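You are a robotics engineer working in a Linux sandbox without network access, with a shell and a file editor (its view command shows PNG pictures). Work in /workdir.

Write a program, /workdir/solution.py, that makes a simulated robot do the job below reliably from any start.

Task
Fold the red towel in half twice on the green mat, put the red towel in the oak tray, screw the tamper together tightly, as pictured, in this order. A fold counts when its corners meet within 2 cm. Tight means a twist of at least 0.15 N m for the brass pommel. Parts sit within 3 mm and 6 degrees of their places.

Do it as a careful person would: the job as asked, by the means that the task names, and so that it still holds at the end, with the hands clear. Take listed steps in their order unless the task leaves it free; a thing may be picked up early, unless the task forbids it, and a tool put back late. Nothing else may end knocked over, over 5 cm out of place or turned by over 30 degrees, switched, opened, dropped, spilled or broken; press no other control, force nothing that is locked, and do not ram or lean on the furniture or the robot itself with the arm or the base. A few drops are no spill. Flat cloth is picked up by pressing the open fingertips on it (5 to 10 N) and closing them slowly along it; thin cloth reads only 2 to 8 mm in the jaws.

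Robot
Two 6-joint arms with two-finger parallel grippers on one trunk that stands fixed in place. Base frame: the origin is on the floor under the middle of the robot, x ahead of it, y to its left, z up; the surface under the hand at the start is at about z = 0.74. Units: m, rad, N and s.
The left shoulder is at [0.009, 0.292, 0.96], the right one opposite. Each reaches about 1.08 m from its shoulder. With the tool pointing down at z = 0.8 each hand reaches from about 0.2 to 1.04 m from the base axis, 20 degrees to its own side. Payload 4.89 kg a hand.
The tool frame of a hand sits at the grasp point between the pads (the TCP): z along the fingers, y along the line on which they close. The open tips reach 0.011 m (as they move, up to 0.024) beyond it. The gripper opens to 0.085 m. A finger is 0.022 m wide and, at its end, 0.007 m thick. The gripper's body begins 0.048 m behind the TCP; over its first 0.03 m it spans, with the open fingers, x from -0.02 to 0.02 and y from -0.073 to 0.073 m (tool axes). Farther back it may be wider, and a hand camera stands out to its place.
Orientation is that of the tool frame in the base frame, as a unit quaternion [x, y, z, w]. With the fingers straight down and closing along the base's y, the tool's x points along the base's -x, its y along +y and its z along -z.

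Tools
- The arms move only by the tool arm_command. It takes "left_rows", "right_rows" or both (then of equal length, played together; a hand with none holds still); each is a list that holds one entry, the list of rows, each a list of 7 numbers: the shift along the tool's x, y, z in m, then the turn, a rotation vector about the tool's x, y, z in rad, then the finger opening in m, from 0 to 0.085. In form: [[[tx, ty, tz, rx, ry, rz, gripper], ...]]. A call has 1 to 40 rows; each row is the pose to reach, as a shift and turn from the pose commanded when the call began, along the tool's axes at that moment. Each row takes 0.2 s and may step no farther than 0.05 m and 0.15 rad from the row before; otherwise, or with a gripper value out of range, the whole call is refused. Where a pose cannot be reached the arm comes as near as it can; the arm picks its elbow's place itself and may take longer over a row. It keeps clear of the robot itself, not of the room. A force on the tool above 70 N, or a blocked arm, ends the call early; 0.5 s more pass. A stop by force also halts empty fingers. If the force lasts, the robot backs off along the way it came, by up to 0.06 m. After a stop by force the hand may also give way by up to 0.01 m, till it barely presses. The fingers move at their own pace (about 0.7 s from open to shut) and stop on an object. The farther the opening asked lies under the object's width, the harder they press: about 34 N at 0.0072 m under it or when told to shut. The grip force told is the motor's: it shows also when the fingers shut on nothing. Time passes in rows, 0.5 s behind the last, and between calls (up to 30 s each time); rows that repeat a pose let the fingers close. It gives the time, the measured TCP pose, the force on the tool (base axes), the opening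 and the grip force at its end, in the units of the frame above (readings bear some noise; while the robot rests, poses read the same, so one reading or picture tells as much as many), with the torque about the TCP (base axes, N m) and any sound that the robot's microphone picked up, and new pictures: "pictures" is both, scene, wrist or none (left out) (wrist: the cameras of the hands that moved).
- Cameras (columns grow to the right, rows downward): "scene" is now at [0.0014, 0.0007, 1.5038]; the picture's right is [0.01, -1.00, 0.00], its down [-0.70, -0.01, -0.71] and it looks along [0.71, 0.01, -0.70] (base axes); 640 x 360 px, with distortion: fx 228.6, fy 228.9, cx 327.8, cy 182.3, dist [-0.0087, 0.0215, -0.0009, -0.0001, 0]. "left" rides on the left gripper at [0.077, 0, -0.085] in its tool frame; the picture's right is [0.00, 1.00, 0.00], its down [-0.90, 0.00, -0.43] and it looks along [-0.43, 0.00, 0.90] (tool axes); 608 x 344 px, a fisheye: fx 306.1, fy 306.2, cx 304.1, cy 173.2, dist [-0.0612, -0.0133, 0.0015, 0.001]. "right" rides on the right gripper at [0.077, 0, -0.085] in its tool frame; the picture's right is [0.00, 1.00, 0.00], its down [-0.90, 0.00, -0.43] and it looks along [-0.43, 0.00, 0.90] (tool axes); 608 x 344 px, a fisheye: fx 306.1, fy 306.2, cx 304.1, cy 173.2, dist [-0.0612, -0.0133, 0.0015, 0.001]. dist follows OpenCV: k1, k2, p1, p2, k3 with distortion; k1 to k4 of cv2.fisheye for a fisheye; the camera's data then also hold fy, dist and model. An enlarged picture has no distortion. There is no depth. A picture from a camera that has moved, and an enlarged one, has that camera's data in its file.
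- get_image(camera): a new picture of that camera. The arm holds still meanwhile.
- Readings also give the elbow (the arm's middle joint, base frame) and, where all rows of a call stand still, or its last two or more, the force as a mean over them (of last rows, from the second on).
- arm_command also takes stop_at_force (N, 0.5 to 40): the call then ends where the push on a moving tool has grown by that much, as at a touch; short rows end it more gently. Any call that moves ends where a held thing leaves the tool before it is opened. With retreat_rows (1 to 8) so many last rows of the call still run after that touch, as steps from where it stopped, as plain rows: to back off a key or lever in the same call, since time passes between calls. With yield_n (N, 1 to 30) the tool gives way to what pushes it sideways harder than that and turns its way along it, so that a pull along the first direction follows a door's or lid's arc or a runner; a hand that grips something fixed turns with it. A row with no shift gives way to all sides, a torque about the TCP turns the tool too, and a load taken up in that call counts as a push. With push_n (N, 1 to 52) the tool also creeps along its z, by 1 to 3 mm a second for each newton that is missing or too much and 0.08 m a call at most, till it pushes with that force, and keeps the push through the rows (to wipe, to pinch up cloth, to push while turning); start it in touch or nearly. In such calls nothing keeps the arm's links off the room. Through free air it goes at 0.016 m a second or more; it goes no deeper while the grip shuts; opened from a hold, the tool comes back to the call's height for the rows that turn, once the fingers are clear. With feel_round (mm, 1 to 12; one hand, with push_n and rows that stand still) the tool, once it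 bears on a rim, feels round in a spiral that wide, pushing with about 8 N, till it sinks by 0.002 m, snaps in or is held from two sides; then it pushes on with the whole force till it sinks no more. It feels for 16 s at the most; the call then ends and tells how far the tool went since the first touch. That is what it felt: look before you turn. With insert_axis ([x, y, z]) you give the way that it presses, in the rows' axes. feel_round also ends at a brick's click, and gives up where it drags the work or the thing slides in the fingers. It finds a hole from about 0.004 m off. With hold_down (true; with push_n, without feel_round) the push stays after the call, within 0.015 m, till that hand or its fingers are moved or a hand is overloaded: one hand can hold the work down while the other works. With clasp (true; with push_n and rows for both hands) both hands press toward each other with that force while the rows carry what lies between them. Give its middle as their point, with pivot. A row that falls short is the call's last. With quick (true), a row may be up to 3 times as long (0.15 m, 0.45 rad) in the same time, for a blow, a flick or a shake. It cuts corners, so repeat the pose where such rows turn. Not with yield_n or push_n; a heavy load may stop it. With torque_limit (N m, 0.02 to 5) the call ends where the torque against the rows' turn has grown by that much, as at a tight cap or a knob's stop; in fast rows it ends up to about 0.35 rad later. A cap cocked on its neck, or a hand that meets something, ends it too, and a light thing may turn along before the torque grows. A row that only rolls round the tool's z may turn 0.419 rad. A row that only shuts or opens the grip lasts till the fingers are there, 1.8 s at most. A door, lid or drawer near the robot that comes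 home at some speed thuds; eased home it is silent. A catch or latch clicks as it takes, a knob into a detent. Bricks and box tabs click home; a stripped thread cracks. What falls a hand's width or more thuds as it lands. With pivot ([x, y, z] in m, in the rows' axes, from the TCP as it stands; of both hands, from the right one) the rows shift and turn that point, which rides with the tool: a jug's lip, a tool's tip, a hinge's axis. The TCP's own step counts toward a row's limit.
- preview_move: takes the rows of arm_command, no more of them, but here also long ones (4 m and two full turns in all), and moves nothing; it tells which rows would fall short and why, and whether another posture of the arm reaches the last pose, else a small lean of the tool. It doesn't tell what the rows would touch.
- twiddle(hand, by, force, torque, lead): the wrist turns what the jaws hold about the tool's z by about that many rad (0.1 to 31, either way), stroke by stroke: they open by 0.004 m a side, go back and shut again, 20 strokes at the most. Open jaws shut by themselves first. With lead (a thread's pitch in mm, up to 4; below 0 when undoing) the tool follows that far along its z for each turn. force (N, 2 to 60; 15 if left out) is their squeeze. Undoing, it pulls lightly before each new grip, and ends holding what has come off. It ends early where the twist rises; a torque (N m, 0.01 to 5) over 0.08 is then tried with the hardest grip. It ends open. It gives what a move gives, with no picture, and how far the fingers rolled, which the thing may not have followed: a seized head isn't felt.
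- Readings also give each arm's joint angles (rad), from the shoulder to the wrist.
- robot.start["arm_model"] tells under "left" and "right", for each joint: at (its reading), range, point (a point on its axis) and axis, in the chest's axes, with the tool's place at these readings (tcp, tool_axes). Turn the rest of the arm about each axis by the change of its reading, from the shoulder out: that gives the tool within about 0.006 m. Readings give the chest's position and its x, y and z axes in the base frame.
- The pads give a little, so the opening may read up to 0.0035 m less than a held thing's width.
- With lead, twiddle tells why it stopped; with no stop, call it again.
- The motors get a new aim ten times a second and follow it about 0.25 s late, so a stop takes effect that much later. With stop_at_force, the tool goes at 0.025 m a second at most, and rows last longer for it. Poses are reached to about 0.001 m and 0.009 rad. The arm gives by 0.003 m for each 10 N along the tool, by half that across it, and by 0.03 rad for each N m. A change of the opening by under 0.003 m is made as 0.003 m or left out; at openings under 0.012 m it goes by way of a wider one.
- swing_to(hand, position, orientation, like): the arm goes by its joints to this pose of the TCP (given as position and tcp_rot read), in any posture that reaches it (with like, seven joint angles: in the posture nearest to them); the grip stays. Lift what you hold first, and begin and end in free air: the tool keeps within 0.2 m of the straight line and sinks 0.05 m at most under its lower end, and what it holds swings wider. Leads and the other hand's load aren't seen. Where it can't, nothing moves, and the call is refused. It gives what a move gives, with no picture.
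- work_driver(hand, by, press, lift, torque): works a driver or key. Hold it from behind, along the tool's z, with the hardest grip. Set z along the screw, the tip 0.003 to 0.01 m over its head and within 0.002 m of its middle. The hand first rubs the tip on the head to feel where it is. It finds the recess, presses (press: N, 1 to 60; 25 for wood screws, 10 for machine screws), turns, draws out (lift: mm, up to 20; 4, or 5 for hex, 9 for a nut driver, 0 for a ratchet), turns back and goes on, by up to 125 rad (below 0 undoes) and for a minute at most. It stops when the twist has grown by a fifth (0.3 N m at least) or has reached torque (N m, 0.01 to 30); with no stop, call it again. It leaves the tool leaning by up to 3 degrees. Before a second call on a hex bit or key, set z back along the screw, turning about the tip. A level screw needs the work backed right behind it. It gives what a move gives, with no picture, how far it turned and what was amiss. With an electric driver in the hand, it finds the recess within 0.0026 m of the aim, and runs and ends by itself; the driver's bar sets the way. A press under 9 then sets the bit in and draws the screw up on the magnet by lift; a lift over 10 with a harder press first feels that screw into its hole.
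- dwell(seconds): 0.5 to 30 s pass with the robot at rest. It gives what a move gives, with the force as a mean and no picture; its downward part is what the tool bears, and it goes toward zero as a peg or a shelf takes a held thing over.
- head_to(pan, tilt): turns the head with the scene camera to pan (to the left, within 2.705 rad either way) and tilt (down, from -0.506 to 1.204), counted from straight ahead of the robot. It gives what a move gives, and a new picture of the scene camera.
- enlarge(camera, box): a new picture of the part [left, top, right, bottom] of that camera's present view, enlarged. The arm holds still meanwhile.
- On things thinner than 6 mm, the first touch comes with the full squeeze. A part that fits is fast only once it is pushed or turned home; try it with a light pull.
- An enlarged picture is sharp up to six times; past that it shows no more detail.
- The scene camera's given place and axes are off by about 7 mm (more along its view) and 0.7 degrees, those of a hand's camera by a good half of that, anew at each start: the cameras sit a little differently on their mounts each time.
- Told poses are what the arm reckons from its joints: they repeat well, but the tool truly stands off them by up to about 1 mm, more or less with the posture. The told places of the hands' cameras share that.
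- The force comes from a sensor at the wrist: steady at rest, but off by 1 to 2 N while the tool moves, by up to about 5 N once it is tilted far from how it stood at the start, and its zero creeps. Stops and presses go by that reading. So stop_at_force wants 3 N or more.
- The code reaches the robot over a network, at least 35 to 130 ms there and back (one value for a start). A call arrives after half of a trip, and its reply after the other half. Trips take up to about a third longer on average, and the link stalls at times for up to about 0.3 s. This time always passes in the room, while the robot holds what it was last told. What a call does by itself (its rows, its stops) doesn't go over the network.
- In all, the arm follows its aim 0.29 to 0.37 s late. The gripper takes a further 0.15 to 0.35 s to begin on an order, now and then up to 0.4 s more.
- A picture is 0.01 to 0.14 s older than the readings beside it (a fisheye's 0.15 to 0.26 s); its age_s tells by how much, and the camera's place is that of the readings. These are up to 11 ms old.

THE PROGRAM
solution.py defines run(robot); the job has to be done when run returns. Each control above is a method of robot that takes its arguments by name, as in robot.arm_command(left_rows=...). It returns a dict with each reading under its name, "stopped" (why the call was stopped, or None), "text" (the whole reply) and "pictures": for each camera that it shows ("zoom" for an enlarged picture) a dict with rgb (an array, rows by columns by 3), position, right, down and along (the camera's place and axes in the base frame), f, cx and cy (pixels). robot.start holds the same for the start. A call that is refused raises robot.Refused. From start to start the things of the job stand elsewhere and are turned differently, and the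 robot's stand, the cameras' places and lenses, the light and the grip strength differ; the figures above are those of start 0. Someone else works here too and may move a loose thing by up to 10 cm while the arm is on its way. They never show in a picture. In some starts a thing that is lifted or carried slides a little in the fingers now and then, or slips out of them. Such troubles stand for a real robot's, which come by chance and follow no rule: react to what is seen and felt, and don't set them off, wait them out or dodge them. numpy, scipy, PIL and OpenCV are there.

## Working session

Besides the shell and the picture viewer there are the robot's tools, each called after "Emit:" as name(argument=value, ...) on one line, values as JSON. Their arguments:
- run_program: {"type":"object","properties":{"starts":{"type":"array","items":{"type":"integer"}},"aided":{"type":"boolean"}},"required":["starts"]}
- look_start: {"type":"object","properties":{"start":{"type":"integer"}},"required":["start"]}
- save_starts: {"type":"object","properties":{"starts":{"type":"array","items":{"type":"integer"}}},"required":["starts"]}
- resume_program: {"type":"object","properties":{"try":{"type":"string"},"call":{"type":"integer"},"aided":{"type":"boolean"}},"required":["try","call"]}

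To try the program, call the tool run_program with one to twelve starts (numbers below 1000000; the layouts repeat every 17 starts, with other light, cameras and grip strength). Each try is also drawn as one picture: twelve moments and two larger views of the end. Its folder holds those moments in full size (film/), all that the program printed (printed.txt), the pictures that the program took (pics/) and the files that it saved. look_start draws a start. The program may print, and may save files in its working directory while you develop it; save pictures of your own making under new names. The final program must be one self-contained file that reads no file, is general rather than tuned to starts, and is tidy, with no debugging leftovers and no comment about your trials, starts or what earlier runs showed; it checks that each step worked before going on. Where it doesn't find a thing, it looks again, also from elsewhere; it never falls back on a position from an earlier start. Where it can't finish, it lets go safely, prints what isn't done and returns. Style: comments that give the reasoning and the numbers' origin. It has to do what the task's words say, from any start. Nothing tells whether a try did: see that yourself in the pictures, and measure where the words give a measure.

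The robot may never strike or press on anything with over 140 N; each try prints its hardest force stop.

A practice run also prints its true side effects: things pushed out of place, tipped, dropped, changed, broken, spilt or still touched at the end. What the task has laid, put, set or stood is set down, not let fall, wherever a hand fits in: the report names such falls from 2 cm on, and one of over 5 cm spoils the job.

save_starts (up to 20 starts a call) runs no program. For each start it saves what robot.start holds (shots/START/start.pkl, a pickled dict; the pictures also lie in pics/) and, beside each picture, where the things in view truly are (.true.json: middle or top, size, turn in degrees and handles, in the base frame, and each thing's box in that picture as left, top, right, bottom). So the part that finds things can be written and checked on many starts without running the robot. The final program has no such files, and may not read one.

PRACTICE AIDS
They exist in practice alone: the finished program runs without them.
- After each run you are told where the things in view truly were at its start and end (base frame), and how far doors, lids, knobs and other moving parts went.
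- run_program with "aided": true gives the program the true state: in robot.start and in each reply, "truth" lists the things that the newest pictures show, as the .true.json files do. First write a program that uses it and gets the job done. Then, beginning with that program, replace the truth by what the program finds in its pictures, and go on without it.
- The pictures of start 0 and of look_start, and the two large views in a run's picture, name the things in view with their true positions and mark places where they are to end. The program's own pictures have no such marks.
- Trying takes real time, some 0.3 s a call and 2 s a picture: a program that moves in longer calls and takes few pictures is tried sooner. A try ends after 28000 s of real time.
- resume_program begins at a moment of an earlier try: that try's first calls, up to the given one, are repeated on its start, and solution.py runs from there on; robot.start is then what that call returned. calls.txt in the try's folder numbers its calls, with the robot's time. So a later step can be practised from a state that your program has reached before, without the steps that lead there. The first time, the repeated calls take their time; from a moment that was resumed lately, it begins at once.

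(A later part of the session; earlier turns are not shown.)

Emit:
run_program(starts=[120,121,122,123,124,125,126,127,128,129,130,131], aided=true)

```text
start 120: the program ran to its end; ended at 287 s after 151 calls; force stops 0; side effects: none; picture: runs/066_start120/film.png
truly, at the start (base frame, m): red towel middle [0.83, -0.013, 0.76], its own corners [[0.754, -0.026, 0.746], [0.821, -0.111, 0.744], [0.84, -0.098, 0.759], [0.848, 0.105, 0.744]], 21% lying open; green mat top [0.845, 0.005, 0.742], turned -90.0 degrees; towel tray top [0.842, 0.336, 0.746], turned -90.0 degrees; tamping disc middle [0.814, -0.321, 0.777], turned -137.0 degrees; blue levelling collar middle [0.912, -0.229, 0.746], turned -125.0 degrees; walnut tamper grip middle [0.935, -0.33, 0.758], turned 19.0 degrees; brass pommel middle [0.72, -0.236, 0.749], turned 7.0 degrees; new seal middle [0.775, -0.403, 0.745], turned -90.0 degrees; brass crown disc middle [0.755, -0.481, 0.745], turned -90.0 degrees; knurled nut middle [0.755, -0.553, 0.748], turned -90.0 degrees; cracked seal middle [0.86, -0.403, 0.745], turned -90.0 degrees
truly, at the end (base frame, m): red towel middle [0.824, 0.337, 0.751], its own corners [[0.747, 0.401, 0.761], [0.746, 0.396, 0.761], [0.748, 0.398, 0.749], [0.74, 0.398, 0.755]], 26% lying open; green mat top [0.845, 0.005, 0.742], turned -90.0 degrees; towel tray top [0.842, 0.336, 0.746], turned -90.0 degrees; tamping disc middle [0.814, -0.321, 0.777], turned -137.0 degrees; blue levelling collar middle [0.912, -0.229, 0.746], turned -125.0 degrees; walnut tamper grip middle [0.935, -0.33, 0.758], turned 19.0 degrees; brass pommel middle [0.72, -0.236, 0.749], turned 7.0 degrees; new seal middle [0.775, -0.403, 0.745], turned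 -90.0 degrees; cracked seal middle [0.86, -0.403, 0.745], turned -90.0 degrees; oak tray middle [0.842, 0.336, 0.754], turned -90.0 degrees; brass crown disc middle [0.755, -0.481, 0.745], turned -90.0 degrees; knurled nut middle [0.755, -0.553, 0.748], turned -90.0 degrees; yellow tray middle [0.82, -0.66, 0.751], turned -90.0 degrees; leaflet middle [1.109, -0.57, 0.873], turned -90.0 degrees

start 121: the program ran to its end; ended at 466 s after 242 calls; force stops 0; side effects: none; picture: runs/066_start121/film.png
truly, at the start (base frame, m): red towel middle [0.862, 0.061, 0.762], its own corners [[0.81, 0.041, 0.744], [0.916, -0.017, 0.745], [0.929, 0.005, 0.747], [0.796, 0.152, 0.743]], 20% lying open; green mat top [0.845, 0.005, 0.742], turned -90.0 degrees; towel tray top [0.814, 0.347, 0.746], turned -93.0 degrees; tamping disc middle [0.955, -0.303, 0.777], turned 157.0 degrees; blue levelling collar middle [0.877, -0.252, 0.745], turned -93.0 degrees; walnut tamper grip middle [0.72, -0.26, 0.758], turned -9.0 degrees; brass pommel middle [0.784, -0.312, 0.749], turned 55.0 degrees; new seal middle [0.775, -0.403, 0.745], turned -90.0 degrees; brass crown disc middle [0.755, -0.481, 0.745], turned -90.0 degrees; cracked seal middle [0.86, -0.403, 0.745], turned -90.0 degrees; knurled nut middle [0.755, -0.553, 0.748], turned -90.0 degrees; oak tray middle [0.814, 0.347, 0.754], turned -93.0 degrees
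truly, at the end (base frame, m): red towel middle [0.799, 0.348, 0.75], its own corners [[0.715, 0.409, 0.751], [0.713, 0.404, 0.749], [0.723, 0.407, 0.76], [0.715, 0.403, 0.757]], 27% lying open; green mat top [0.845, 0.005, 0.742], turned -90.0 degrees; towel tray top [0.813, 0.347, 0.746], turned -92.0 degrees; tamping disc middle [0.955, -0.303, 0.777], turned 157.0 degrees; blue levelling collar middle [0.877, -0.252, 0.745], turned -93.0 degrees; walnut tamper grip middle [0.72, -0.26, 0.758], turned -9.0 degrees; brass pommel middle [0.784, -0.312, 0.749], turned 55.0 degrees; new seal middle [0.775, -0.403, 0.745], turned -90.0 degrees; cracked seal middle [0.86, -0.403, 0.745], turned -90.0 degrees; oak tray middle [0.813, 0.347, 0.754], turned -92.0 degrees; brass crown disc middle [0.755, -0.481, 0.745], turned -90.0 degrees; knurled nut middle [0.755, -0.553, 0.748], turned -90.0 degrees; yellow tray middle [0.82, -0.66, 0.751], turned -90.0 degrees; leaflet middle [1.109, -0.57, 0.873], turned -90.0 degrees

start 122: the program ran to its end; ended at 267 s after 134 calls; force stops 0; side effects: none; picture: runs/066_start122/film.png
truly, at the start (base frame, m): red towel middle [0.783, -0.088, 0.763], its own corners [[0.728, -0.098, 0.743], [0.813, -0.185, 0.749], [0.817, -0.104, 0.795], [0.804, 0.027, 0.743]], 25% lying open; green mat top [0.745, -0.095, 0.742], turned -90.0 degrees; towel tray top [0.723, 0.239, 0.746], turned -91.0 degrees; tamping disc middle [1.057, -0.33, 0.777], turned -48.0 degrees; blue levelling collar middle [0.655, -0.357, 0.745], turned 100.0 degrees; walnut tamper grip middle [0.827, -0.474, 0.758], turned -178.0 degrees; brass pommel middle [0.758, -0.362, 0.749], turned -57.0 degrees; new seal middle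 [0.675, -0.503, 0.745], turned -90.0 degrees; oak tray middle [0.723, 0.239, 0.754], turned -91.0 degrees; cracked seal middle [0.76, -0.503, 0.745], turned -90.0 degrees; brass crown disc middle [0.655, -0.581, 0.745], turned -90.0 degrees; knurled nut middle [0.655, -0.653, 0.748], turned -90.0 degrees
truly, at the end (base frame, m): red towel middle [0.709, 0.237, 0.751], its own corners [[0.625, 0.286, 0.749], [0.626, 0.286, 0.747], [0.621, 0.295, 0.753], [0.619, 0.293, 0.753]], 26% lying open; green mat top [0.745, -0.095, 0.742], turned -90.0 degrees; towel tray top [0.723, 0.239, 0.746], turned -91.0 degrees; tamping disc middle [1.057, -0.33, 0.777], turned -48.0 degrees; blue levelling collar middle [0.655, -0.357, 0.745], turned 100.0 degrees; walnut tamper grip middle [0.827, -0.474, 0.758], turned -178.0 degrees; brass pommel middle [0.758, -0.362, 0.749], turned -57.0 degrees; new seal middle [0.675, -0.503, 0.745], turned -90.0 degrees; cracked seal middle [0.76, -0.503, 0.745], turned -90.0 degrees; oak tray middle [0.723, 0.239, 0.754], turned -91.0 degrees; brass crown disc middle [0.655, -0.581, 0.745], turned -90.0 degrees; knurled nut middle [0.655, -0.653, 0.748], turned -90.0 degrees; yellow tray middle [0.72, -0.76, 0.751], turned -90.0 degrees; leaflet middle [1.009, -0.67, 0.873], turned -90.0 degrees

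start 123: the program ran to its end; ended at 277 s after 156 calls; force stops 0; side effects: none; picture: runs/066_start123/film.png
truly, at the start (base frame, m): red towel middle [0.814, 0.034, 0.758], its own corners [[0.756, 0.031, 0.743], [0.75, -0.1, 0.745], [0.862, -0.028, 0.743], [0.876, 0.157, 0.743]], 29% lying open; green mat top [0.795, -0.045, 0.742], turned -90.0 degrees; towel tray top [0.862, 0.291, 0.746], turned -89.0 degrees; tamping disc middle [0.944, -0.343, 0.777], turned -36.0 degrees; blue levelling collar middle [0.841, -0.289, 0.745], turned -2.0 degrees; walnut tamper grip middle [0.728, -0.295, 0.758], turned -98.0 degrees; brass pommel middle [0.728, -0.355, 0.749], turned 122.0 degrees; new seal middle [0.725, -0.453, 0.745], turned -90.0 degrees; brass crown disc middle [0.705, -0.531, 0.745], turned -90.0 degrees; oak tray middle [0.862, 0.291, 0.754], turned -89.0 degrees; knurled nut middle [0.705, -0.603, 0.748], turned -90.0 degrees; cracked seal middle [0.81, -0.453, 0.745], turned -90.0 degrees
truly, at the end (base frame, m): red towel middle [0.844, 0.288, 0.752], its own corners [[0.756, 0.349, 0.752], [0.754, 0.345, 0.747], [0.785, 0.355, 0.76], [0.764, 0.346, 0.758]], 26% lying open; green mat top [0.795, -0.045, 0.742], turned -90.0 degrees; towel tray top [0.861, 0.291, 0.746], turned -89.0 degrees; tamping disc middle [0.944, -0.343, 0.777], turned -36.0 degrees; blue levelling collar middle [0.841, -0.289, 0.745], turned -2.0 degrees; walnut tamper grip middle [0.728, -0.295, 0.758], turned -98.0 degrees; brass pommel middle [0.728, -0.355, 0.749], turned 122.0 degrees; new seal middle [0.725, -0.453, 0.745], turned -90.0 degrees; cracked seal middle [0.81, -0.453, 0.745], turned -90.0 degrees; oak tray middle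 [0.861, 0.291, 0.754], turned -89.0 degrees; brass crown disc middle [0.705, -0.531, 0.745], turned -90.0 degrees; knurled nut middle [0.705, -0.603, 0.748], turned -90.0 degrees; yellow tray middle [0.77, -0.71, 0.751], turned -90.0 degrees; leaflet middle [1.059, -0.62, 0.873], turned -90.0 degrees

start 124: the program ran to its end; ended at 600 s after 324 calls; force stops 0; side effects: none; picture: runs/066_start124/film.png
truly, at the start (base frame, m): red towel middle [0.772, -0.002, 0.76], its own corners [[0.697, -0.026, 0.743], [0.777, -0.102, 0.748], [0.811, -0.078, 0.743], [0.759, 0.121, 0.744]], 25% lying open; green mat top [0.745, 0.005, 0.742], turned -90.0 degrees; towel tray top [0.755, 0.342, 0.746], turned -92.0 degrees; tamping disc middle [0.908, -0.184, 0.778], turned -156.0 degrees; blue levelling collar middle [0.783, -0.266, 0.745], turned -76.0 degrees; walnut tamper grip middle [0.86, -0.334, 0.758], turned 15.0 degrees; brass pommel middle [0.614, -0.304, 0.749], turned 46.0 degrees; oak tray middle [0.755, 0.342, 0.754], turned -92.0 degrees; new seal middle [0.675, -0.403, 0.745], turned -90.0 degrees; brass crown disc middle [0.655, -0.481, 0.745], turned -90.0 degrees; cracked seal middle [0.76, -0.403, 0.745], turned -90.0 degrees; knurled nut middle [0.655, -0.553, 0.748], turned -90.0 degrees
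truly, at the end (base frame, m): red towel middle [0.737, 0.344, 0.75], its own corners [[0.655, 0.405, 0.747], [0.653, 0.407, 0.751], [0.662, 0.406, 0.757], [0.661, 0.401, 0.761]], 26% lying open; green mat top [0.745, 0.005, 0.742], turned -90.0 degrees; towel tray top [0.754, 0.343, 0.746], turned -92.0 degrees; tamping disc middle [0.908, -0.184, 0.778], turned -156.0 degrees; blue levelling collar middle [0.783, -0.266, 0.745], turned -76.0 degrees; walnut tamper grip middle [0.86, -0.334, 0.758], turned 15.0 degrees; brass pommel middle [0.614, -0.304, 0.749], turned 46.0 degrees; new seal middle [0.675, -0.403, 0.745], turned -90.0 degrees; cracked seal middle [0.76, -0.403, 0.745], turned -90.0 degrees; oak tray middle [0.754, 0.343, 0.754], turned -92.0 degrees; brass crown disc middle [0.655, -0.481, 0.745], turned -90.0 degrees; knurled nut middle [0.655, -0.553, 0.748], turned -90.0 degrees; yellow tray middle [0.72, -0.66, 0.751], turned -90.0 degrees; leaflet middle [1.009, -0.57, 0.873], turned -90.0 degrees

start 125: the program ran to its end; ended at 342 s after 181 calls; force stops 0; side effects: none; picture: runs/066_start125/film.png
truly, at the start (base frame, m): red towel middle [0.882, 0.06, 0.76], its own corners [[0.809, 0.048, 0.745], [0.879, -0.044, 0.746], [0.907, -0.039, 0.745], [0.905, 0.193, 0.743]], 25% lying open; green mat top [0.845, 0.005, 0.742], turned -90.0 degrees; towel tray top [0.863, 0.351, 0.746], turned -93.0 degrees; tamping disc middle [1.043, -0.284, 0.777], turned -63.0 degrees; blue levelling collar middle [0.881, -0.296, 0.745], turned -7.0 degrees; walnut tamper grip middle [0.73, -0.26, 0.758], turned 67.0 degrees; brass pommel middle [0.763, -0.333, 0.749], turned 57.0 degrees; new seal middle [0.775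, -0.403, 0.745], turned -90.0 degrees; brass crown disc middle [0.755, -0.481, 0.745], turned -90.0 degrees; knurled nut middle [0.755, -0.553, 0.748], turned -90.0 degrees; cracked seal middle [0.86, -0.403, 0.745], turned -90.0 degrees
truly, at the end (base frame, m): red towel middle [0.844, 0.347, 0.75], its own corners [[0.759, 0.408, 0.749], [0.761, 0.405, 0.747], [0.769, 0.409, 0.759], [0.764, 0.411, 0.751]], 27% lying open; green mat top [0.845, 0.005, 0.742], turned -90.0 degrees; towel tray top [0.862, 0.351, 0.746], turned -92.0 degrees; tamping disc middle [1.043, -0.284, 0.777], turned -63.0 degrees; blue levelling collar middle [0.881, -0.296, 0.745], turned -7.0 degrees; walnut tamper grip middle [0.73, -0.26, 0.758], turned 67.0 degrees; brass pommel middle [0.763, -0.333, 0.749], turned 57.0 degrees; new seal middle [0.775, -0.403, 0.745], turned -90.0 degrees; cracked seal middle [0.86, -0.403, 0.745], turned -90.0 degrees; oak tray middle [0.862, 0.351, 0.754], turned -92.0 degrees; brass crown disc middle [0.755, -0.481, 0.745], turned -90.0 degrees; knurled nut middle [0.755, -0.553, 0.748], turned -90.0 degrees; yellow tray middle [0.82, -0.66, 0.751], turned -90.0 degrees; leaflet middle [1.109, -0.57, 0.873], turned -90.0 degrees; leaflet middle [1.14, 0.083, 0.873], turned -89.0 degrees

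start 126: the program ran to its end; ended at 506 s after 282 calls; force stops 0; side effects: none; picture: runs/066_start126/film.png
truly, at the start (base frame, m): red towel middle [0.746, 0.007, 0.762], its own corners [[0.693, -0.021, 0.743], [0.791, -0.085, 0.749], [0.799, -0.05, 0.743], [0.687, 0.12, 0.744]], 22% lying open; green mat top [0.745, 0.005, 0.742], turned -90.0 degrees; towel tray top [0.707, 0.329, 0.746], turned -93.0 degrees; tamping disc middle [0.657, -0.235, 0.777], turned -125.0 degrees; blue levelling collar middle [0.998, -0.165, 0.745], turned 75.0 degrees; walnut tamper grip middle [0.841, -0.295, 0.758], turned 47.0 degrees; brass pommel middle [0.597, -0.343, 0.749], turned -39.0 degrees; new seal middle [0.675, -0.403, 0.745], turned -90.0 degrees; cracked seal middle [0.76, -0.403, 0.745], turned -90.0 degrees; oak tray middle [0.707, 0.329, 0.754], turned -93.0 degrees; brass crown disc middle [0.655, -0.481, 0.745], turned -90.0 degrees; knurled nut middle [0.655, -0.553, 0.748], turned -90.0 degrees; yellow tray middle [0.72, -0.66, 0.751], turned -90.0 degrees; leaflet middle [1.009, -0.57, 0.873], turned -90.0 degrees; leaflet middle [1.059, 0.101, 0.873], turned -89.0 degrees
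truly, at the end (base frame, m): red towel middle [0.762, 0.012, 0.746], its own corners [[0.812, -0.15, 0.745], [0.831, 0.181, 0.763], [0.684, 0.057, 0.743], [0.661, -0.155, 0.743]], 67% lying open; green mat top [0.745, 0.005, 0.742], turned -90.0 degrees; towel tray top [0.707, 0.329, 0.746], turned -93.0 degrees; tamping disc middle [0.657, -0.235, 0.777], turned -125.0 degrees; blue levelling collar middle [0.998, -0.165, 0.745], turned 75.0 degrees; walnut tamper grip middle [0.841, -0.295, 0.758], turned 47.0 degrees; brass pommel middle [0.597, -0.343, 0.749], turned -39.0 degrees; new seal middle [0.675, -0.403, 0.745], turned -90.0 degrees; cracked seal middle [0.76, -0.403, 0.745], turned -90.0 degrees; brass crown disc middle [0.655, -0.481, 0.745], turned -90.0 degrees; knurled nut middle [0.655, -0.553, 0.748], turned -90.0 degrees; yellow tray middle [0.72, -0.66, 0.751], turned -90.0 degrees; leaflet middle [1.009, -0.57, 0.873], turned -90.0 degrees; oak tray middle [0.707, 0.329, 0.754], turned -93.0 degrees

start 127: the program ran to its end; ended at 240 s after 130 calls; force stops 0; side effects: none; picture: runs/066_start127/film.png
truly, at the start (base frame, m): red towel middle [0.763, 0.007, 0.76], its own corners [[0.69, 0.002, 0.743], [0.752, -0.091, 0.747], [0.785, -0.05, 0.771], [0.826, 0.122, 0.743]], 24% lying open; green mat top [0.745, 0.005, 0.742], turned -90.0 degrees; towel tray top [0.713, 0.328, 0.746], turned -91.0 degrees; tamping disc middle [0.917, -0.284, 0.777], turned 153.0 degrees; blue levelling collar middle [0.752, -0.317, 0.745], turned -62.0 degrees; walnut tamper grip middle [0.836, -0.266, 0.758], turned -44.0 degrees; brass pommel middle [0.679, -0.235, 0.749], turned -20.0 degrees; new seal middle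 [0.675, -0.403, 0.745], turned -90.0 degrees; brass crown disc middle [0.655, -0.481, 0.745], turned -90.0 degrees; knurled nut middle [0.655, -0.553, 0.748], turned -90.0 degrees; cracked seal middle [0.76, -0.403, 0.745], turned -90.0 degrees; oak tray middle [0.713, 0.328, 0.754], turned -91.0 degrees; yellow tray middle [0.72, -0.66, 0.751], turned -90.0 degrees
truly, at the end (base frame, m): red towel middle [0.698, 0.329, 0.75], its own corners [[0.617, 0.39, 0.75], [0.617, 0.389, 0.747], [0.619, 0.388, 0.756], [0.618, 0.394, 0.754]], 26% lying open; green mat top [0.745, 0.005, 0.742], turned -90.0 degrees; towel tray top [0.713, 0.328, 0.746], turned -91.0 degrees; tamping disc middle [0.917, -0.284, 0.777], turned 153.0 degrees; blue levelling collar middle [0.752, -0.317, 0.745], turned -62.0 degrees; walnut tamper grip middle [0.836, -0.266, 0.758], turned -44.0 degrees; brass pommel middle [0.679, -0.235, 0.749], turned -20.0 degrees; new seal middle [0.675, -0.403, 0.745], turned -90.0 degrees; cracked seal middle [0.76, -0.403, 0.745], turned -90.0 degrees; oak tray middle [0.713, 0.328, 0.754], turned -91.0 degrees; brass crown disc middle [0.655, -0.481, 0.745], turned -90.0 degrees; knurled nut middle [0.655, -0.553, 0.748], turned -90.0 degrees; yellow tray middle [0.72, -0.66, 0.751], turned -90.0 degrees; leaflet middle [1.009, -0.57, 0.873], turned -90.0 degrees

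start 128: the program ran to its end; ended at 502 s after 267 calls; force stops 0; side effects: none; picture: runs/066_start128/film.png
truly, at the start (base frame, m): red towel middle [0.766, 0.001, 0.758], its own corners [[0.706, 0.003, 0.743], [0.702, -0.126, 0.745], [0.819, -0.067, 0.743], [0.793, 0.129, 0.743]], 28% lying open; green mat top [0.745, 0.005, 0.742], turned -90.0 degrees; towel tray top [0.799, 0.342, 0.746], turned -86.0 degrees; tamping disc middle [0.94, -0.198, 0.777], turned -71.0 degrees; blue levelling collar middle [0.773, -0.303, 0.745], turned 172.0 degrees; walnut tamper grip middle [0.651, -0.27, 0.758], turned 45.0 degrees; brass pommel middle [1.046, -0.179, 0.749], turned 30.0 degrees; new seal middle [0.675, -0.403, 0.745], turned -90.0 degrees; brass crown disc middle [0.655, -0.481, 0.745], turned -90.0 degrees; cracked seal middle [0.76, -0.403, 0.745], turned -90.0 degrees; knurled nut middle [0.655, -0.553, 0.748], turned -90.0 degrees; oak tray middle [0.799, 0.342, 0.754], turned -86.0 degrees
truly, at the end (base frame, m): red towel middle [0.749, -0.001, 0.745], its own corners [[0.81, 0.187, 0.768], [0.834, -0.134, 0.762], [0.673, -0.2, 0.743], [0.616, 0.143, 0.752]], 83% lying open; green mat top [0.745, 0.005, 0.742], turned -90.0 degrees; towel tray top [0.799, 0.342, 0.746], turned -86.0 degrees; tamping disc middle [0.94, -0.198, 0.777], turned -71.0 degrees; blue levelling collar middle [0.773, -0.303, 0.745], turned 172.0 degrees; walnut tamper grip middle [0.651, -0.27, 0.758], turned 45.0 degrees; brass pommel middle [1.046, -0.179, 0.749], turned 30.0 degrees; new seal middle [0.675, -0.403, 0.745], turned -90.0 degrees; cracked seal middle [0.76, -0.403, 0.745], turned -90.0 degrees; brass crown disc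 middle [0.655, -0.481, 0.745], turned -90.0 degrees; knurled nut middle [0.655, -0.553, 0.748], turned -90.0 degrees; yellow tray middle [0.72, -0.66, 0.751], turned -90.0 degrees; leaflet middle [1.009, -0.57, 0.873], turned -90.0 degrees; leaflet middle [1.046, 0.118, 0.873], turned -93.0 degrees

start 129: the program ran to its end; ended at 483 s after 246 calls; force stops 0; side effects: none; picture: runs/066_start129/film.png
truly, at the start (base frame, m): red towel middle [0.903, 0.003, 0.763], its own corners [[0.847, -0.022, 0.743], [0.929, -0.102, 0.761], [0.949, -0.042, 0.749], [0.892, 0.107, 0.743]], 22% lying open; green mat top [0.845, 0.005, 0.742], turned -90.0 degrees; towel tray top [0.828, 0.324, 0.746], turned -89.0 degrees; tamping disc middle [0.976, -0.301, 0.777], turned 133.0 degrees; blue levelling collar middle [0.875, -0.304, 0.745], turned -64.0 degrees; walnut tamper grip middle [0.783, -0.327, 0.758], turned 38.0 degrees; brass pommel middle [0.75, -0.262, 0.749], turned -146.0 degrees; brass crown disc middle [0.755, -0.481, 0.745], turned -90.0 degrees; new seal middle [0.775, -0.403, 0.745], turned -90.0 degrees; knurled nut middle [0.755, -0.553, 0.748], turned -90.0 degrees; cracked seal middle [0.86, -0.403, 0.745], turned -90.0 degrees; yellow tray middle [0.82, -0.66, 0.751], turned -90.0 degrees; oak tray middle [0.828, 0.324, 0.754], turned -89.0 degrees
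truly, at the end (base frame, m): red towel middle [0.848, 0.023, 0.746], its own corners [[0.936, 0.187, 0.76], [0.913, -0.13, 0.745], [0.75, -0.161, 0.743], [0.759, 0.185, 0.751]], 74% lying open; green mat top [0.845, 0.005, 0.742], turned -90.0 degrees; towel tray top [0.828, 0.324, 0.746], turned -89.0 degrees; tamping disc middle [0.976, -0.301, 0.777], turned 133.0 degrees; blue levelling collar middle [0.875, -0.304, 0.745], turned -64.0 degrees; walnut tamper grip middle [0.783, -0.327, 0.758], turned 38.0 degrees; brass pommel middle [0.75, -0.262, 0.749], turned -146.0 degrees; new seal middle [0.775, -0.403, 0.745], turned -90.0 degrees; cracked seal middle [0.86, -0.403, 0.745], turned -90.0 degrees; brass crown disc middle [0.755, -0.481, 0.745], turned -90.0 degrees; knurled nut middle [0.755, -0.553, 0.748], turned -90.0 degrees; yellow tray middle [0.82, -0.66, 0.751], turned -90.0 degrees; leaflet middle [1.109, -0.57, 0.873], turned -90.0 degrees; oak tray middle [0.828, 0.324, 0.754], turned -89.0 degrees; leaflet middle [1.178, -0.121, 0.873], turned -100.0 degrees
the towel's hems were not caught; trying again

start 130: the program ran to its end; ended at 502 s after 288 calls; force stops 0; side effects: none; picture: runs/066_start130/film.png
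truly, at the start (base frame, m): red towel middle [0.776, -0.03, 0.76], its own corners [[0.72, -0.046, 0.743], [0.806, -0.128, 0.749], [0.827, -0.101, 0.743], [0.73, 0.079, 0.743]], 22% lying open; green mat top [0.795, -0.045, 0.742], turned -90.0 degrees; towel tray top [0.856, 0.287, 0.746], turned -92.0 degrees; tamping disc middle [0.894, -0.356, 0.777], turned -170.0 degrees; blue levelling collar middle [0.952, -0.129, 0.747], turned 16.0 degrees; walnut tamper grip middle [0.786, -0.31, 0.758], turned -46.0 degrees; brass pommel middle [0.683, -0.333, 0.749], turned 114.0 degrees; new seal middle [0.725, -0.453, 0.745], turned -90.0 degrees; brass crown disc middle [0.705, -0.531, 0.745], turned -90.0 degrees; knurled nut middle [0.705, -0.603, 0.748], turned -90.0 degrees; cracked seal middle [0.81, -0.453, 0.745], turned -90.0 degrees; yellow tray middle [0.77, -0.71, 0.751], turned -90.0 degrees; oak tray middle [0.856, 0.287, 0.754], turned -92.0 degrees
truly, at the end (base frame, m): red towel middle [0.77, -0.105, 0.754], its own corners [[0.762, 0.021, 0.756], [0.745, -0.165, 0.751], [0.762, -0.175, 0.749], [0.809, 0.049, 0.754]], 40% lying open; green mat top [0.795, -0.045, 0.742], turned -90.0 degrees; towel tray top [0.856, 0.287, 0.746], turned -92.0 degrees; tamping disc middle [0.894, -0.356, 0.777], turned -170.0 degrees; blue levelling collar middle [0.952, -0.129, 0.747], turned 16.0 degrees; walnut tamper grip middle [0.786, -0.31, 0.758], turned -46.0 degrees; brass pommel middle [0.683, -0.333, 0.749], turned 114.0 degrees; new seal middle [0.725, -0.453, 0.745], turned -90.0 degrees; cracked seal middle [0.81, -0.453, 0.745], turned -90.0 degrees; brass crown disc middle [0.705, -0.531, 0.745], turned -90.0 degrees; knurled nut middle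 [0.705, -0.603, 0.748], turned -90.0 degrees; yellow tray middle [0.77, -0.71, 0.751], turned -90.0 degrees; leaflet middle [1.059, -0.62, 0.873], turned -90.0 degrees; leaflet middle [1.119, -0.146, 0.873], turned -94.0 degrees

start 131: the program ran to its end; ended at 350 s after 181 calls; force stops 0; side effects: none; picture: runs/066_start131/film.png
truly, at the start (base frame, m): red towel middle [0.784, -0.039, 0.759], its own corners [[0.705, -0.056, 0.747], [0.779, -0.14, 0.748], [0.804, -0.127, 0.743], [0.795, 0.085, 0.743]], 22% lying open; green mat top [0.745, -0.045, 0.742], turned -90.0 degrees; towel tray top [0.725, 0.304, 0.746], turned -92.0 degrees; tamping disc middle [0.622, -0.355, 0.777], turned -159.0 degrees; blue levelling collar middle [1.004, -0.252, 0.745], turned -12.0 degrees; walnut tamper grip middle [0.878, -0.34, 0.758], turned -83.0 degrees; brass pommel middle [0.747, -0.323, 0.749], turned 40.0 degrees; new seal middle [0.675, -0.453, 0.745], turned -90.0 degrees; brass crown disc middle [0.655, -0.531, 0.745], turned -90.0 degrees; knurled nut middle [0.655, -0.603, 0.748], turned -90.0 degrees; cracked seal middle [0.76, -0.453, 0.745], turned -90.0 degrees; oak tray middle [0.725, 0.304, 0.754], turned -92.0 degrees; yellow tray middle [0.72, -0.71, 0.751], turned -90.0 degrees
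truly, at the end (base frame, m): red towel middle [0.706, 0.307, 0.75], its own corners [[0.626, 0.368, 0.76], [0.626, 0.363, 0.759], [0.629, 0.37, 0.747], [0.626, 0.37, 0.758]], 26% lying open; green mat top [0.745, -0.045, 0.742], turned -90.0 degrees; towel tray top [0.724, 0.304, 0.746], turned -91.0 degrees; tamping disc middle [0.622, -0.355, 0.777], turned -159.0 degrees; blue levelling collar middle [1.004, -0.252, 0.745], turned -12.0 degrees; walnut tamper grip middle [0.878, -0.34, 0.758], turned -83.0 degrees; brass pommel middle [0.747, -0.323, 0.749], turned 40.0 degrees; new seal middle [0.675, -0.453, 0.745], turned -90.0 degrees; cracked seal middle [0.76, -0.453, 0.745], turned -90.0 degrees; oak tray middle [0.724, 0.304, 0.754], turned -91.0 degrees; brass crown disc middle [0.655, -0.531, 0.745], turned -90.0 degrees; knurled nut middle [0.655, -0.603, 0.748], turned -90.0 degrees; yellow tray middle [0.72, -0.71, 0.751], turned -90.0 degrees; leaflet middle [1.009, -0.62, 0.873], turned -90.0 degrees
```

```bash
cd /workdir; cat dev/a_head.py dev/dbg.py dev/b_motion.py dev/c_cam.py dev/d_cell.py
```

```text
import contextlib
import copy
import functools
import itertools

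import cv2
import numpy as np
from scipy import ndimage, optimize, stats
from scipy.spatial.transform import Rotation as Rot

HANDS = ("left", "right")
SIDE = {"left": 1.0, "right": -1.0}          # sign of y on each hand's own side
OTHER = {"left": "right", "right": "left"}
UP = np.array([0.0, 0.0, 1.0])


class Trouble(Exception):
    """A step cannot be finished; the text says why."""


class Mishap(Trouble):
    """An attempt went wrong in a way that a fresh attempt can mend."""


def unit(v):
    v = np.asarray(v, float)
    return v / (np.linalg.norm(v) + 1e-12)


def wrap(angle, period=2 * np.pi):
    return (angle + period / 2) % period - period / 2


def heading(v):
    return float(np.arctan2(v[1], v[0]))


def bearing(angle):
    return np.array([np.cos(angle), np.sin(angle)])


def at(xy, z):
    return np.array([xy[0], xy[1], z], float)


def down(yaw=0.0, nod=0.0):
    """Fingers down. At yaw 0 they close along the base's y and the camera is on the robot's
    side. nod swings the fingers away from the camera about their closing line, so both
    fingertips stay equally high."""
    return Rot.from_rotvec([0, 0, yaw]) * Rot.from_quat([0, 1, 0, 0]) * Rot.from_rotvec([0, -nod, 0])


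import time as _time, pickle as _pickle
_T0=_time.time()
def LOG(*a):
    with open('log.txt','a') as f:
        f.write(' '.join(str(np.round(x,3).tolist()) if isinstance(x,(np.ndarray,float,np.floating)) else str(x) for x in a)+'\n')
_N=[0]
def SAVE(name,im):
    _N[0]+=1
    cv2.imwrite(f'd{_N[0]:03d}_{name}.jpg',im[...,::-1] if im.ndim==3 else im,[cv2.IMWRITE_JPEG_QUALITY,90])
_TRUTH={}
def TRUE(reply,name):
    for t in reply.get('truth',[]): _TRUTH[t['name']]=t
    return _TRUTH.get(name)
def TW(a,tag):
    t=TRUE(a.reply,'red towel'); C=t and np.array(t['own_corners'])
    d=[] if not t else np.round([1000*np.linalg.norm(C[i]-C[j]) for i,j in ((0,3),(1,2),(0,1),(2,3),(0,2),(1,3))]).astype(int).tolist()
    LOG(f"[{a.reply['clock']:.0f}s]",tag,*( (str(np.round(C*1000).astype(int).tolist()).replace(' ',''),t['lies_open'],str(d).replace(' ','')) if t else ()),'w',*[float(round(a.width(h)*1000,1)) for h in HANDS], 'STOP '+str(a.reply['stopped'])[:100] if a.reply['stopped'] else '')
    if 'short' in a.reply['text'] or 'out of reach' in a.reply['text']: LOG('    TEXT',[l[:200] for l in a.reply['text'].split('\n') if 'short' in l or 'reach' in l])
    return C
def KEEP(cell,top):
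    C=TW(cell.arms,'look'); SAVE('top',top.rgb)
    cv2.imwrite(f'k{_N[0]:03d}.png',top.rgb[...,::-1])
    with open(f'k{_N[0]:03d}.txt','w') as f: f.write(repr(dict(C=None if C is None else C.tolist(),mat=[cell.mat.centre.tolist(),cell.mat.half.tolist(),float(cell.mat.yaw)])))
    top.n=_N[0]
def AID(cell,tips):
    C=np.array(_TRUTH['red towel']['own_corners'])
    for t in tips: t.corner=float(np.linalg.norm(C[:,:2]-t.xy,axis=1).min()<0.012)
def MARK(top,tips,pinches):
    im=top.rgb.copy(); P=lambda xy: tuple(int(round(v)) for v in top.plan.to_cell(xy))
    cv2.drawContours(im,cv2.findContours(top.mask.astype(np.uint8),0,1)[0],-1,(255,255,0),1)
    for t in tips: cv2.circle(im,P(t.xy),int(3+5*max(t.corner,0)),(0,255,255),1)
    for p in pinches:
        cv2.line(im,P(p.edge),P(p.edge+p.inward*p.depth),(0,0,255),2)
    if 'red towel' in _TRUTH:
        for i,c in enumerate(_TRUTH['red towel']['own_corners']): cv2.putText(im,str(i),tuple(np.array(P(np.array(c)))+[-4,4]),0,0.45,(0,0,0),1)
    cv2.imwrite(f'd{top.n:03d}_top.jpg',im[...,::-1])
CAP=1e9; VAR={'bite':0.036}
# ---------------------------------------------------------------------------- motion

class ArmModel:
    """Kinematics from robot.start["arm_model"], to pick poses that the arm can reach."""

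    def __init__(self, model, chest):
        self.used = [i for i, a in enumerate(model["axis"]) if np.linalg.norm(a) > 0.5]
        self.home = np.array(model["at"])[self.used]
        self.limits = np.array(model["range"])[self.used]
        self.points = np.array(model["point"])[self.used] + chest
        self.axes = np.array([unit(model["axis"][i]) for i in self.used])
        self.tcp = np.array(model["tcp"]) + chest
        self.tool = Rot.from_matrix(np.array(model["tool_axes"]).T).as_matrix()

    def forward(self, q):
        turn, shift, points, axes = np.eye(3), np.zeros(3), [], []
        for own, point, axis in zip(Rot.from_rotvec(self.axes * (q - self.home)[:, None]).as_matrix(),
                                    self.points, self.axes):
            points.append(turn @ point + shift)
            axes.append(turn @ axis)
            shift = shift + turn @ (point - own @ point)
            turn = turn @ own
        return turn @ self.tcp + shift, turn @ self.tool, np.array(points), np.array(axes)

    def reaches(self, position, rot, bend=0.3):
        """True if the pose is reached in the start's posture with the elbow bent by `bend`."""
        q, goal = self.home.copy(), rot.as_matrix()
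        for _ in range(30):
            tcp, tool, points, axes = self.forward(q)
            error = np.r_[position - tcp, 0.3 * Rot.from_matrix(goal @ tool.T).as_rotvec()]
            if np.linalg.norm(error) < 5e-4:
                return q[2] > bend and abs(q[4]) > 0.35 and abs(q[5]) < self.limits[5, 1] - 0.1
            jac = np.vstack([np.cross(axes, tcp - points).T, 0.3 * axes.T])
            step = np.linalg.solve(jac.T @ jac + 1e-4 * np.eye(6), jac.T @ error)
            q = np.clip(q + step * min(1.0, 0.5 / np.abs(step).max()), *self.limits.T)
        return False


class Arms:
    """Moves both hands to poses in the base frame and keeps track of what was commanded."""

    def __init__(self, robot):
        self.robot, self.reply = robot, robot.start
        chest = np.array(self.reply["chest position"])
        self.model = {h: ArmModel(self.reply["arm_model"][h], chest) for h in HANDS}
        self.pos = {h: self.measured(h)[0] for h in HANDS}
        self.rot = {h: self.measured(h)[1] for h in HANDS}
        self.gap = {h: min(0.085, self.width(h)) for h in HANDS}

    def measured(self, hand):
        return np.array(self.reply[hand + "_position"]), Rot.from_quat(self.reply[hand + "_tcp_rot"])

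    def width(self, hand):
        return self.reply[hand + "_width"]

    def force(self, hand):
        return np.array(self.reply.get(hand + "_mean force", self.reply[hand + "_wrist_force"]))

    def take_reply(self, reply):
        """After a stop or a press the commanded pose is no longer the last row: where the
        reading differs by more than the arm's accuracy (1 mm, 0.009 rad), go by the reading."""
        self.reply = reply
        for hand in HANDS:
            pos, rot = self.measured(hand)
            if np.linalg.norm(pos - self.pos[hand]) > 0.0015:
                self.pos[hand] = pos
            if (rot.inv() * self.rot[hand]).magnitude() > 0.012:
                self.rot[hand] = rot
        return reply

    def rows(self, paths):
        return {h + "_rows": [[np.r_[self.rot[h].inv().apply(p - self.pos[h]), (self.rot[h].inv() * r).as_rotvec(), g].tolist()
                               for p, r, g in path]] for h, path in paths.items()}

    def play(self, paths, **options):
        """paths: for each hand equally many (position, rotation, opening), one a row."""
        for first in range(0, len(next(iter(paths.values()))), 40):
            part = {h: path[first:first + 40] for h, path in paths.items()}
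            reply = self.robot.arm_command(**self.rows(part), **options)
            for hand, path in part.items():
                self.pos[hand], self.rot[hand], self.gap[hand] = path[-1]
            if self.take_reply(reply)["stopped"]:
                if 'as was asked' not in reply['stopped'] and 'left the tool' not in reply['stopped']: LOG('HARDSTOP', reply['clock'], reply['stopped'][:150])
                break
        return self.reply

    def paths(self, waypoints, step=0.045):
        """Straight lines through waypoints, each {hand: (position, rotation, opening)}; None
        keeps a value. The hands arrive together. Rows may step 0.05 m and 0.15 rad at most."""
        hands = {h for w in waypoints for h in w}
        now = {h: (self.pos[h], self.rot[h], self.gap[h]) for h in hands}
        paths = {h: [] for h in hands}
        for waypoint in waypoints:
            goal = {h: tuple(old if new is None else new for new, old in
                             zip(waypoint.get(h, (None,) * 3), now[h])) for h in hands}
            shift = {h: np.asarray(goal[h][0], float) - now[h][0] for h in hands}
            turn = {h: (now[h][1].inv() * goal[h][1]).as_rotvec() for h in hands}
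            count = max(1, *(int(np.ceil(max(np.linalg.norm(shift[h]) / step, np.linalg.norm(turn[h]) / 0.145)))
                             for h in hands))
            for h in hands:
                paths[h] += [(now[h][0] + shift[h] * k, now[h][1] * Rot.from_rotvec(turn[h] * k), goal[h][2])
                             for k in np.arange(1, count + 1) / count]
                now[h] = paths[h][-1]
        return paths

    def follow(self, *waypoints, step=0.045, settle=0, **options):
        return self.play({h: p + p[-1:] * settle for h, p in self.paths(waypoints, step).items()}, **options)

    def free(self, *waypoints):
        """Asks the robot whether it can go this way without meeting itself or falling short."""
        paths = {h: p[::-1][::1 + len(p) // 41][::-1] for h, p in self.paths(waypoints).items()}
        text = self.robot.preview_move(**self.rows(paths))["text"]
        if "fall short" in text: LOG('   preview:', text[:150])
        return "fall short" not in text

    def way(self, goal):
        """How the hands get to their poses: together, or one after the other if they would meet."""
        singly = [{h: pose} for h, pose in goal.items()]
        return next((way for way in ([goal], singly, singly[::-1]) if self.free(*way)), None)

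    def arrive(self, goal, **options):
        """If the hands are in each other's way, they first draw back to their own sides."""
        way = self.way(goal)
        if not way:
            self.follow({h: (at(self.pos[h], max(self.pos[h][2], 0.92)), None, None) for h in HANDS})
            self.follow({h: self.pose(h, [0.65, SIDE[h] * 0.33, 1.0], -SIDE[h] * 0.8) for h in HANDS})
            way = self.way(goal)
        if not way:
            raise Mishap("the hands could not get there")
        return self.follow(*way, **options)

    def go(self, hand, position=None, rot=None, gap=None, **options):
        return self.follow({hand: (position, rot, gap)}, **options)

    def leaning(self, hand, position, yaw=0.0, least=0.0):
        """The most upright rotation that reaches there: leaning the fingers away from the
        shoulder brings the wrist nearer to it."""
        away = unit(np.asarray(position)[:2] - self.model[hand].points[0][:2])
        for lean in np.arange(least, 1.5, 0.08):
            rot = Rot.from_rotvec(lean * np.array([away[1], -away[0], 0])) * down(yaw)
            if self.model[hand].reaches(position, rot, 0.4):
                break
        return rot

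    def pose(self, hand, position, yaw=0.0, gap=None):
        position = np.asarray(position, float)
        return position, self.leaning(hand, position, yaw), gap


# ---------------------------------------------------------------------------- cameras

class View:
    """A picture with its camera: maps between base-frame points and pixels."""

    def __init__(self, picture):
        self.rgb = picture["rgb"]
        self.origin = np.array(picture["position"], float)
        self.axes = np.array([picture["right"], picture["down"], picture["along"]], float)
        self.focal = np.array([picture["f"], picture.get("fy", picture["f"])])
        self.centre = np.array([picture["cx"], picture["cy"]])
        self.dist = np.array(picture.get("dist", np.zeros(5)), float)
        self.fisheye = picture.get("model") == "fisheye"

    def remounted(self, tool, error):
        """The same picture from a camera shifted and turned by `error`, given in the tool's axes."""
        view = copy.copy(self)
        view.origin = self.origin + tool.apply(error[:3])
        view.axes = Rot.from_rotvec(tool.apply(error[3:])).apply(self.axes)
        return view

    def pixels(self, points):
        x, y, z = np.moveaxis((np.asarray(points, float) - self.origin) @ self.axes.T, -1, 0)
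        k = self.dist
        if self.fisheye:
            r = np.hypot(x, y) + 1e-12
            t = np.arctan2(r, z)
            s = t * (1 + k[0] * t ** 2 + k[1] * t ** 4 + k[2] * t ** 6 + k[3] * t ** 8) / r
            u, v = x * s, y * s
        else:
            x, y = x / np.maximum(z, 1e-3), y / np.maximum(z, 1e-3)
            r2 = x * x + y * y
            s = 1 + k[0] * r2 + k[1] * r2 ** 2 + k[4] * r2 ** 3
            u = x * s + 2 * k[2] * x * y + k[3] * (r2 + 2 * x * x)
            v = y * s + k[2] * (r2 + 2 * y * y) + 2 * k[3] * x * y
        return np.stack([u, v], -1) * self.focal + self.centre

    def rays(self, pixels):
        flat = ((np.asarray(pixels, float).reshape(-1, 1, 2) - self.centre) / self.focal)
        undo = cv2.fisheye.undistortPoints if self.fisheye else cv2.undistortPoints
        flat = undo(flat, np.eye(3), self.dist).reshape(-1, 2)
        rays = np.c_[flat, np.ones(len(flat))] @ self.axes
        return (rays / np.linalg.norm(rays, axis=1)[:, None]).reshape(np.shape(pixels)[:-1] + (3,))

    def on_level(self, pixels, z):
        rays = self.rays(pixels)
        return self.origin + rays * ((z - self.origin[2]) / rays[..., 2:])

    def sample(self, points, image=None):
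        uv = self.pixels(points).astype(np.float32)
        return cv2.remap(self.rgb if image is None else image, uv[..., 0], uv[..., 1], cv2.INTER_LINEAR)


class Plan:
    """A grid on a level plane, as seen from above: rows run toward the robot, columns to its right."""

    def __init__(self, centre, half, z, res=0.001):
        self.corner, self.res, self.z = np.asarray(centre[:2]) + half, res, z
        rows, cols = np.meshgrid(*(np.arange(int(2 * h / res) + 1) for h in half), indexing="ij")
        self.xy = self.corner - np.stack([rows, cols], -1) * res
        self.points = np.concatenate([self.xy, np.full(rows.shape + (1,), z)], -1)

    def to_xy(self, col_row):
        return self.corner - np.asarray(col_row, float)[..., ::-1] * self.res

    def to_cell(self, xy):
        return ((self.corner - np.asarray(xy)[..., :2]) / self.res)[..., ::-1]




# ---------------------------------------------------------------------------- the work place

TABLE = 0.74            # height of the table, from the task
MAT = TABLE + 0.002     # the mat is a thin sheet on it


def chroma(rgb, blur=0.7):
    """ln(R/G) and ln(B/G): they depend little on shade, and a colour cast only shifts them."""
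    logs = np.log(cv2.GaussianBlur(rgb.astype(np.float32), (0, 0), blur) + 3)
    return logs[..., 0] - logs[..., 1], logs[..., 2] - logs[..., 1]


def is_green(rgb):
    """The mat's green exceeds its red and blue by 14 % or more; white things stay under 5 %."""
    return np.maximum(*chroma(rgb, 1.0)) < -0.07


def disk(radius):
    return cv2.getStructuringElement(cv2.MORPH_ELLIPSE, (2 * radius + 1,) * 2)


def morph(mask, operation, radius):
    return cv2.morphologyEx(mask.astype(np.uint8), operation, disk(radius)) > 0


def largest(mask):
    labels, count = ndimage.label(mask)
    return labels == 1 + np.bincount(labels.ravel())[1:].argmax() if count else mask


class Rectangle:
    """A level rectangle; `half` holds its half sides along `yaw` (within 45 degrees of x) and across."""

    def __init__(self, centre, half, yaw):
        self.centre, self.half, self.yaw = np.array(centre, float), np.array(half, float), yaw
        self.axes = np.array([bearing(yaw), bearing(yaw + np.pi / 2)])

    @classmethod
    def around(cls, points):
        centre, size, degrees = cv2.minAreaRect(np.asarray(points, np.float32) * 1000)
        yaw = wrap(np.radians(degrees), np.pi / 2)
        swapped = round((np.radians(degrees) - yaw) / (np.pi / 2)) % 2
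        return cls(np.array(centre) / 1000, np.array(size[::-1] if swapped else size) / 2000, yaw)

    def point(self, along, across):
        return self.centre + np.stack(np.broadcast_arrays(along, across), -1) @ self.axes

    def local(self, xy):
        return (np.asarray(xy)[..., :2] - self.centre) @ self.axes.T

    def depth(self, xy):
        """How far inside the rim these points are."""
        return (self.half - np.abs(self.local(xy))).min(-1)


class Cell:
    """The robot at its table: knows the mat, and where the hand cameras truly sit."""

    def __init__(self, robot):
        self.robot, self.arms = robot, Arms(robot)
        self.mount = {h: np.zeros(6) for h in HANDS}
        self.mat = self.front = None

    def view(self, hand, picture=None):
        picture = picture or self.robot.get_image(camera=hand)["pictures"][hand]
        return View(picture).remounted(self.arms.measured(hand)[1], self.mount[hand])

    def spot_mat(self):
        """Roughly, with the head; if need be with the hands drawn aside and the head turned."""
        plan = Plan([0.8, 0.0], np.array([0.5, 0.8]), MAT, 0.004)
        picture = self.robot.start["pictures"]["scene"]
        for pan in (0.0, 0.4, -0.4, None):
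            green = largest(morph(is_green(View(picture).sample(plan.points)), cv2.MORPH_OPEN, 2))
            if green.sum() * plan.res ** 2 > 0.04:      # at least half a towel's area
                return Rectangle.around(plan.xy[green])
            if pan is None:
                raise Trouble("the green mat is not to be seen")
            self.arms.follow({h: self.arms.pose(h, [0.5, SIDE[h] * 0.45, TABLE + 0.3]) for h in HANDS})
            picture = self.robot.head_to(pan=pan, tilt=0.78)["pictures"]["scene"]

    def survey(self):
        """The hand cameras are some 4 mm and 0.4 degrees off their told mounts. The mat's rim
        must come out the same from every pose, which gives both the mounts and the mat."""
        arms, mat, shots = self.arms, self.spot_mat(), []
        for along, across, height, yaw in ((0.03, 0.17, 0.25, 3.0), (-0.04, 0.15, 0.22, 1.5), (-0.05, 0.17, 0.30, 0)):
            reply = arms.follow({h: arms.pose(h, at(mat.point(along, SIDE[h] * across), MAT + height),
                                              -SIDE[h] * yaw, 0.085) for h in HANDS}, settle=2, pictures="wrist")
            shots += [(h, View(reply["pictures"][h]), arms.measured(h)[1]) for h in HANDS]
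        self.mat, self.mount = fit_mat_and_mounts(mat, shots)
        self.front = table_front(self.mat, [view.remounted(tool, self.mount[h]) for h, view, tool in shots[-2:]])
        LOG('mat', self.mat.centre, self.mat.half * 2, self.mat.yaw, 'front', self.front, 'true', TRUE(self.robot.start, 'green mat'))
        LOG('mount', *[self.mount[h] * 1000 for h in HANDS])


def rim_pixels(view, mat, reach):
    """Pixels on the mat's rim, sought within `reach` of where `mat` has it, with the rim's side."""
    steps, found = np.arange(-reach, reach, 0.0005), []
    for axis in (0, 1):
        for sign in (-1, 1):
            normal = sign * mat.axes[axis]
            starts = mat.centre + normal * mat.half[axis] + np.outer(
                np.linspace(-0.93, 0.93, 40) * mat.half[1 - axis], mat.axes[1 - axis])
            points = np.concatenate([starts[:, None] + steps[:, None] * normal,
                                     np.full((40, len(steps), 1), MAT)], -1)
            for line, rgb in zip(points, view.sample(points)):
                green = is_green(rgb[None])[0]
                rise = ndimage.gaussian_filter1d(rgb[:, 0].astype(float), 2, order=1)
                k = 12 + rise[12:-12].argmax()
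                # Green inside and a far brighter, neutral table outside: not the towel or a finger.
                if green[k - 12:k - 8].all() and rgb[k + 10].min() > 1.25 * rgb[k - 10].max():
                    weight = np.maximum(rise[k - 6:k + 7] - 0.3 * rise[k], 0) + 1e-9
                    found.append(np.r_[view.pixels(np.average(line[k - 6:k + 7], 0, weight)), axis, sign])
    return np.array(found).reshape(-1, 4)


def fit_mat_and_mounts(mat, shots):
    spread = np.tile([0.004] * 3 + [0.007] * 3, 2)
    x = np.r_[np.zeros(12), mat.centre, mat.half, mat.yaw]

    def unpack(x):
        return Rectangle(x[12:14], x[14:16], x[16]), dict(zip(HANDS, x[:12].reshape(2, 6)))

    def misfit(x, rims):
        mat, mount = unpack(x)
        errors = [x[:12] / spread]
        for (hand, view, tool), rim in zip(shots, rims):
            if len(rim):
                local = mat.local(view.remounted(tool, mount[hand]).on_level(rim[:, :2], MAT))
                axis = rim[:, 2].astype(int)
                errors.append((local[np.arange(len(rim)), axis] * rim[:, 3] - mat.half[axis]) / 0.001)
        return np.concatenate(errors)

    for reach in (0.05, 0.012):
        mat, mount = unpack(x)
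        rims = [rim_pixels(view.remounted(tool, mount[hand]), mat, reach) for hand, view, tool in shots]
        if sum(map(len, rims)) < 100:
            raise Trouble("the hand cameras do not show the mat's rim")
        x = optimize.least_squares(misfit, x, args=(rims,), loss="soft_l1", x_scale=0.001).x
    LOG('rim', [len(r) for r in rims], np.percentile(np.abs(misfit(x, rims)[12:]), [50, 90, 99]))
    return unpack(x)


def table_front(mat, views):
    """The table's front edge, in the mat's `along`: where the white before the mat ends."""
    along = -mat.half[0] - np.arange(0.008, 0.15, 0.001)
    xy = mat.point(along[:, None], np.linspace(-1.2, 1.2, 25) * mat.half[1])
    points = np.concatenate([xy, np.full(xy.shape[:2] + (1,), TABLE)], -1)
    white = np.max([view.sample(points).min(-1) for view in views], 0)
    return along[np.percentile(np.argmax(white < 0.6 * np.median(white[0]), 0), 75).astype(int)]
```

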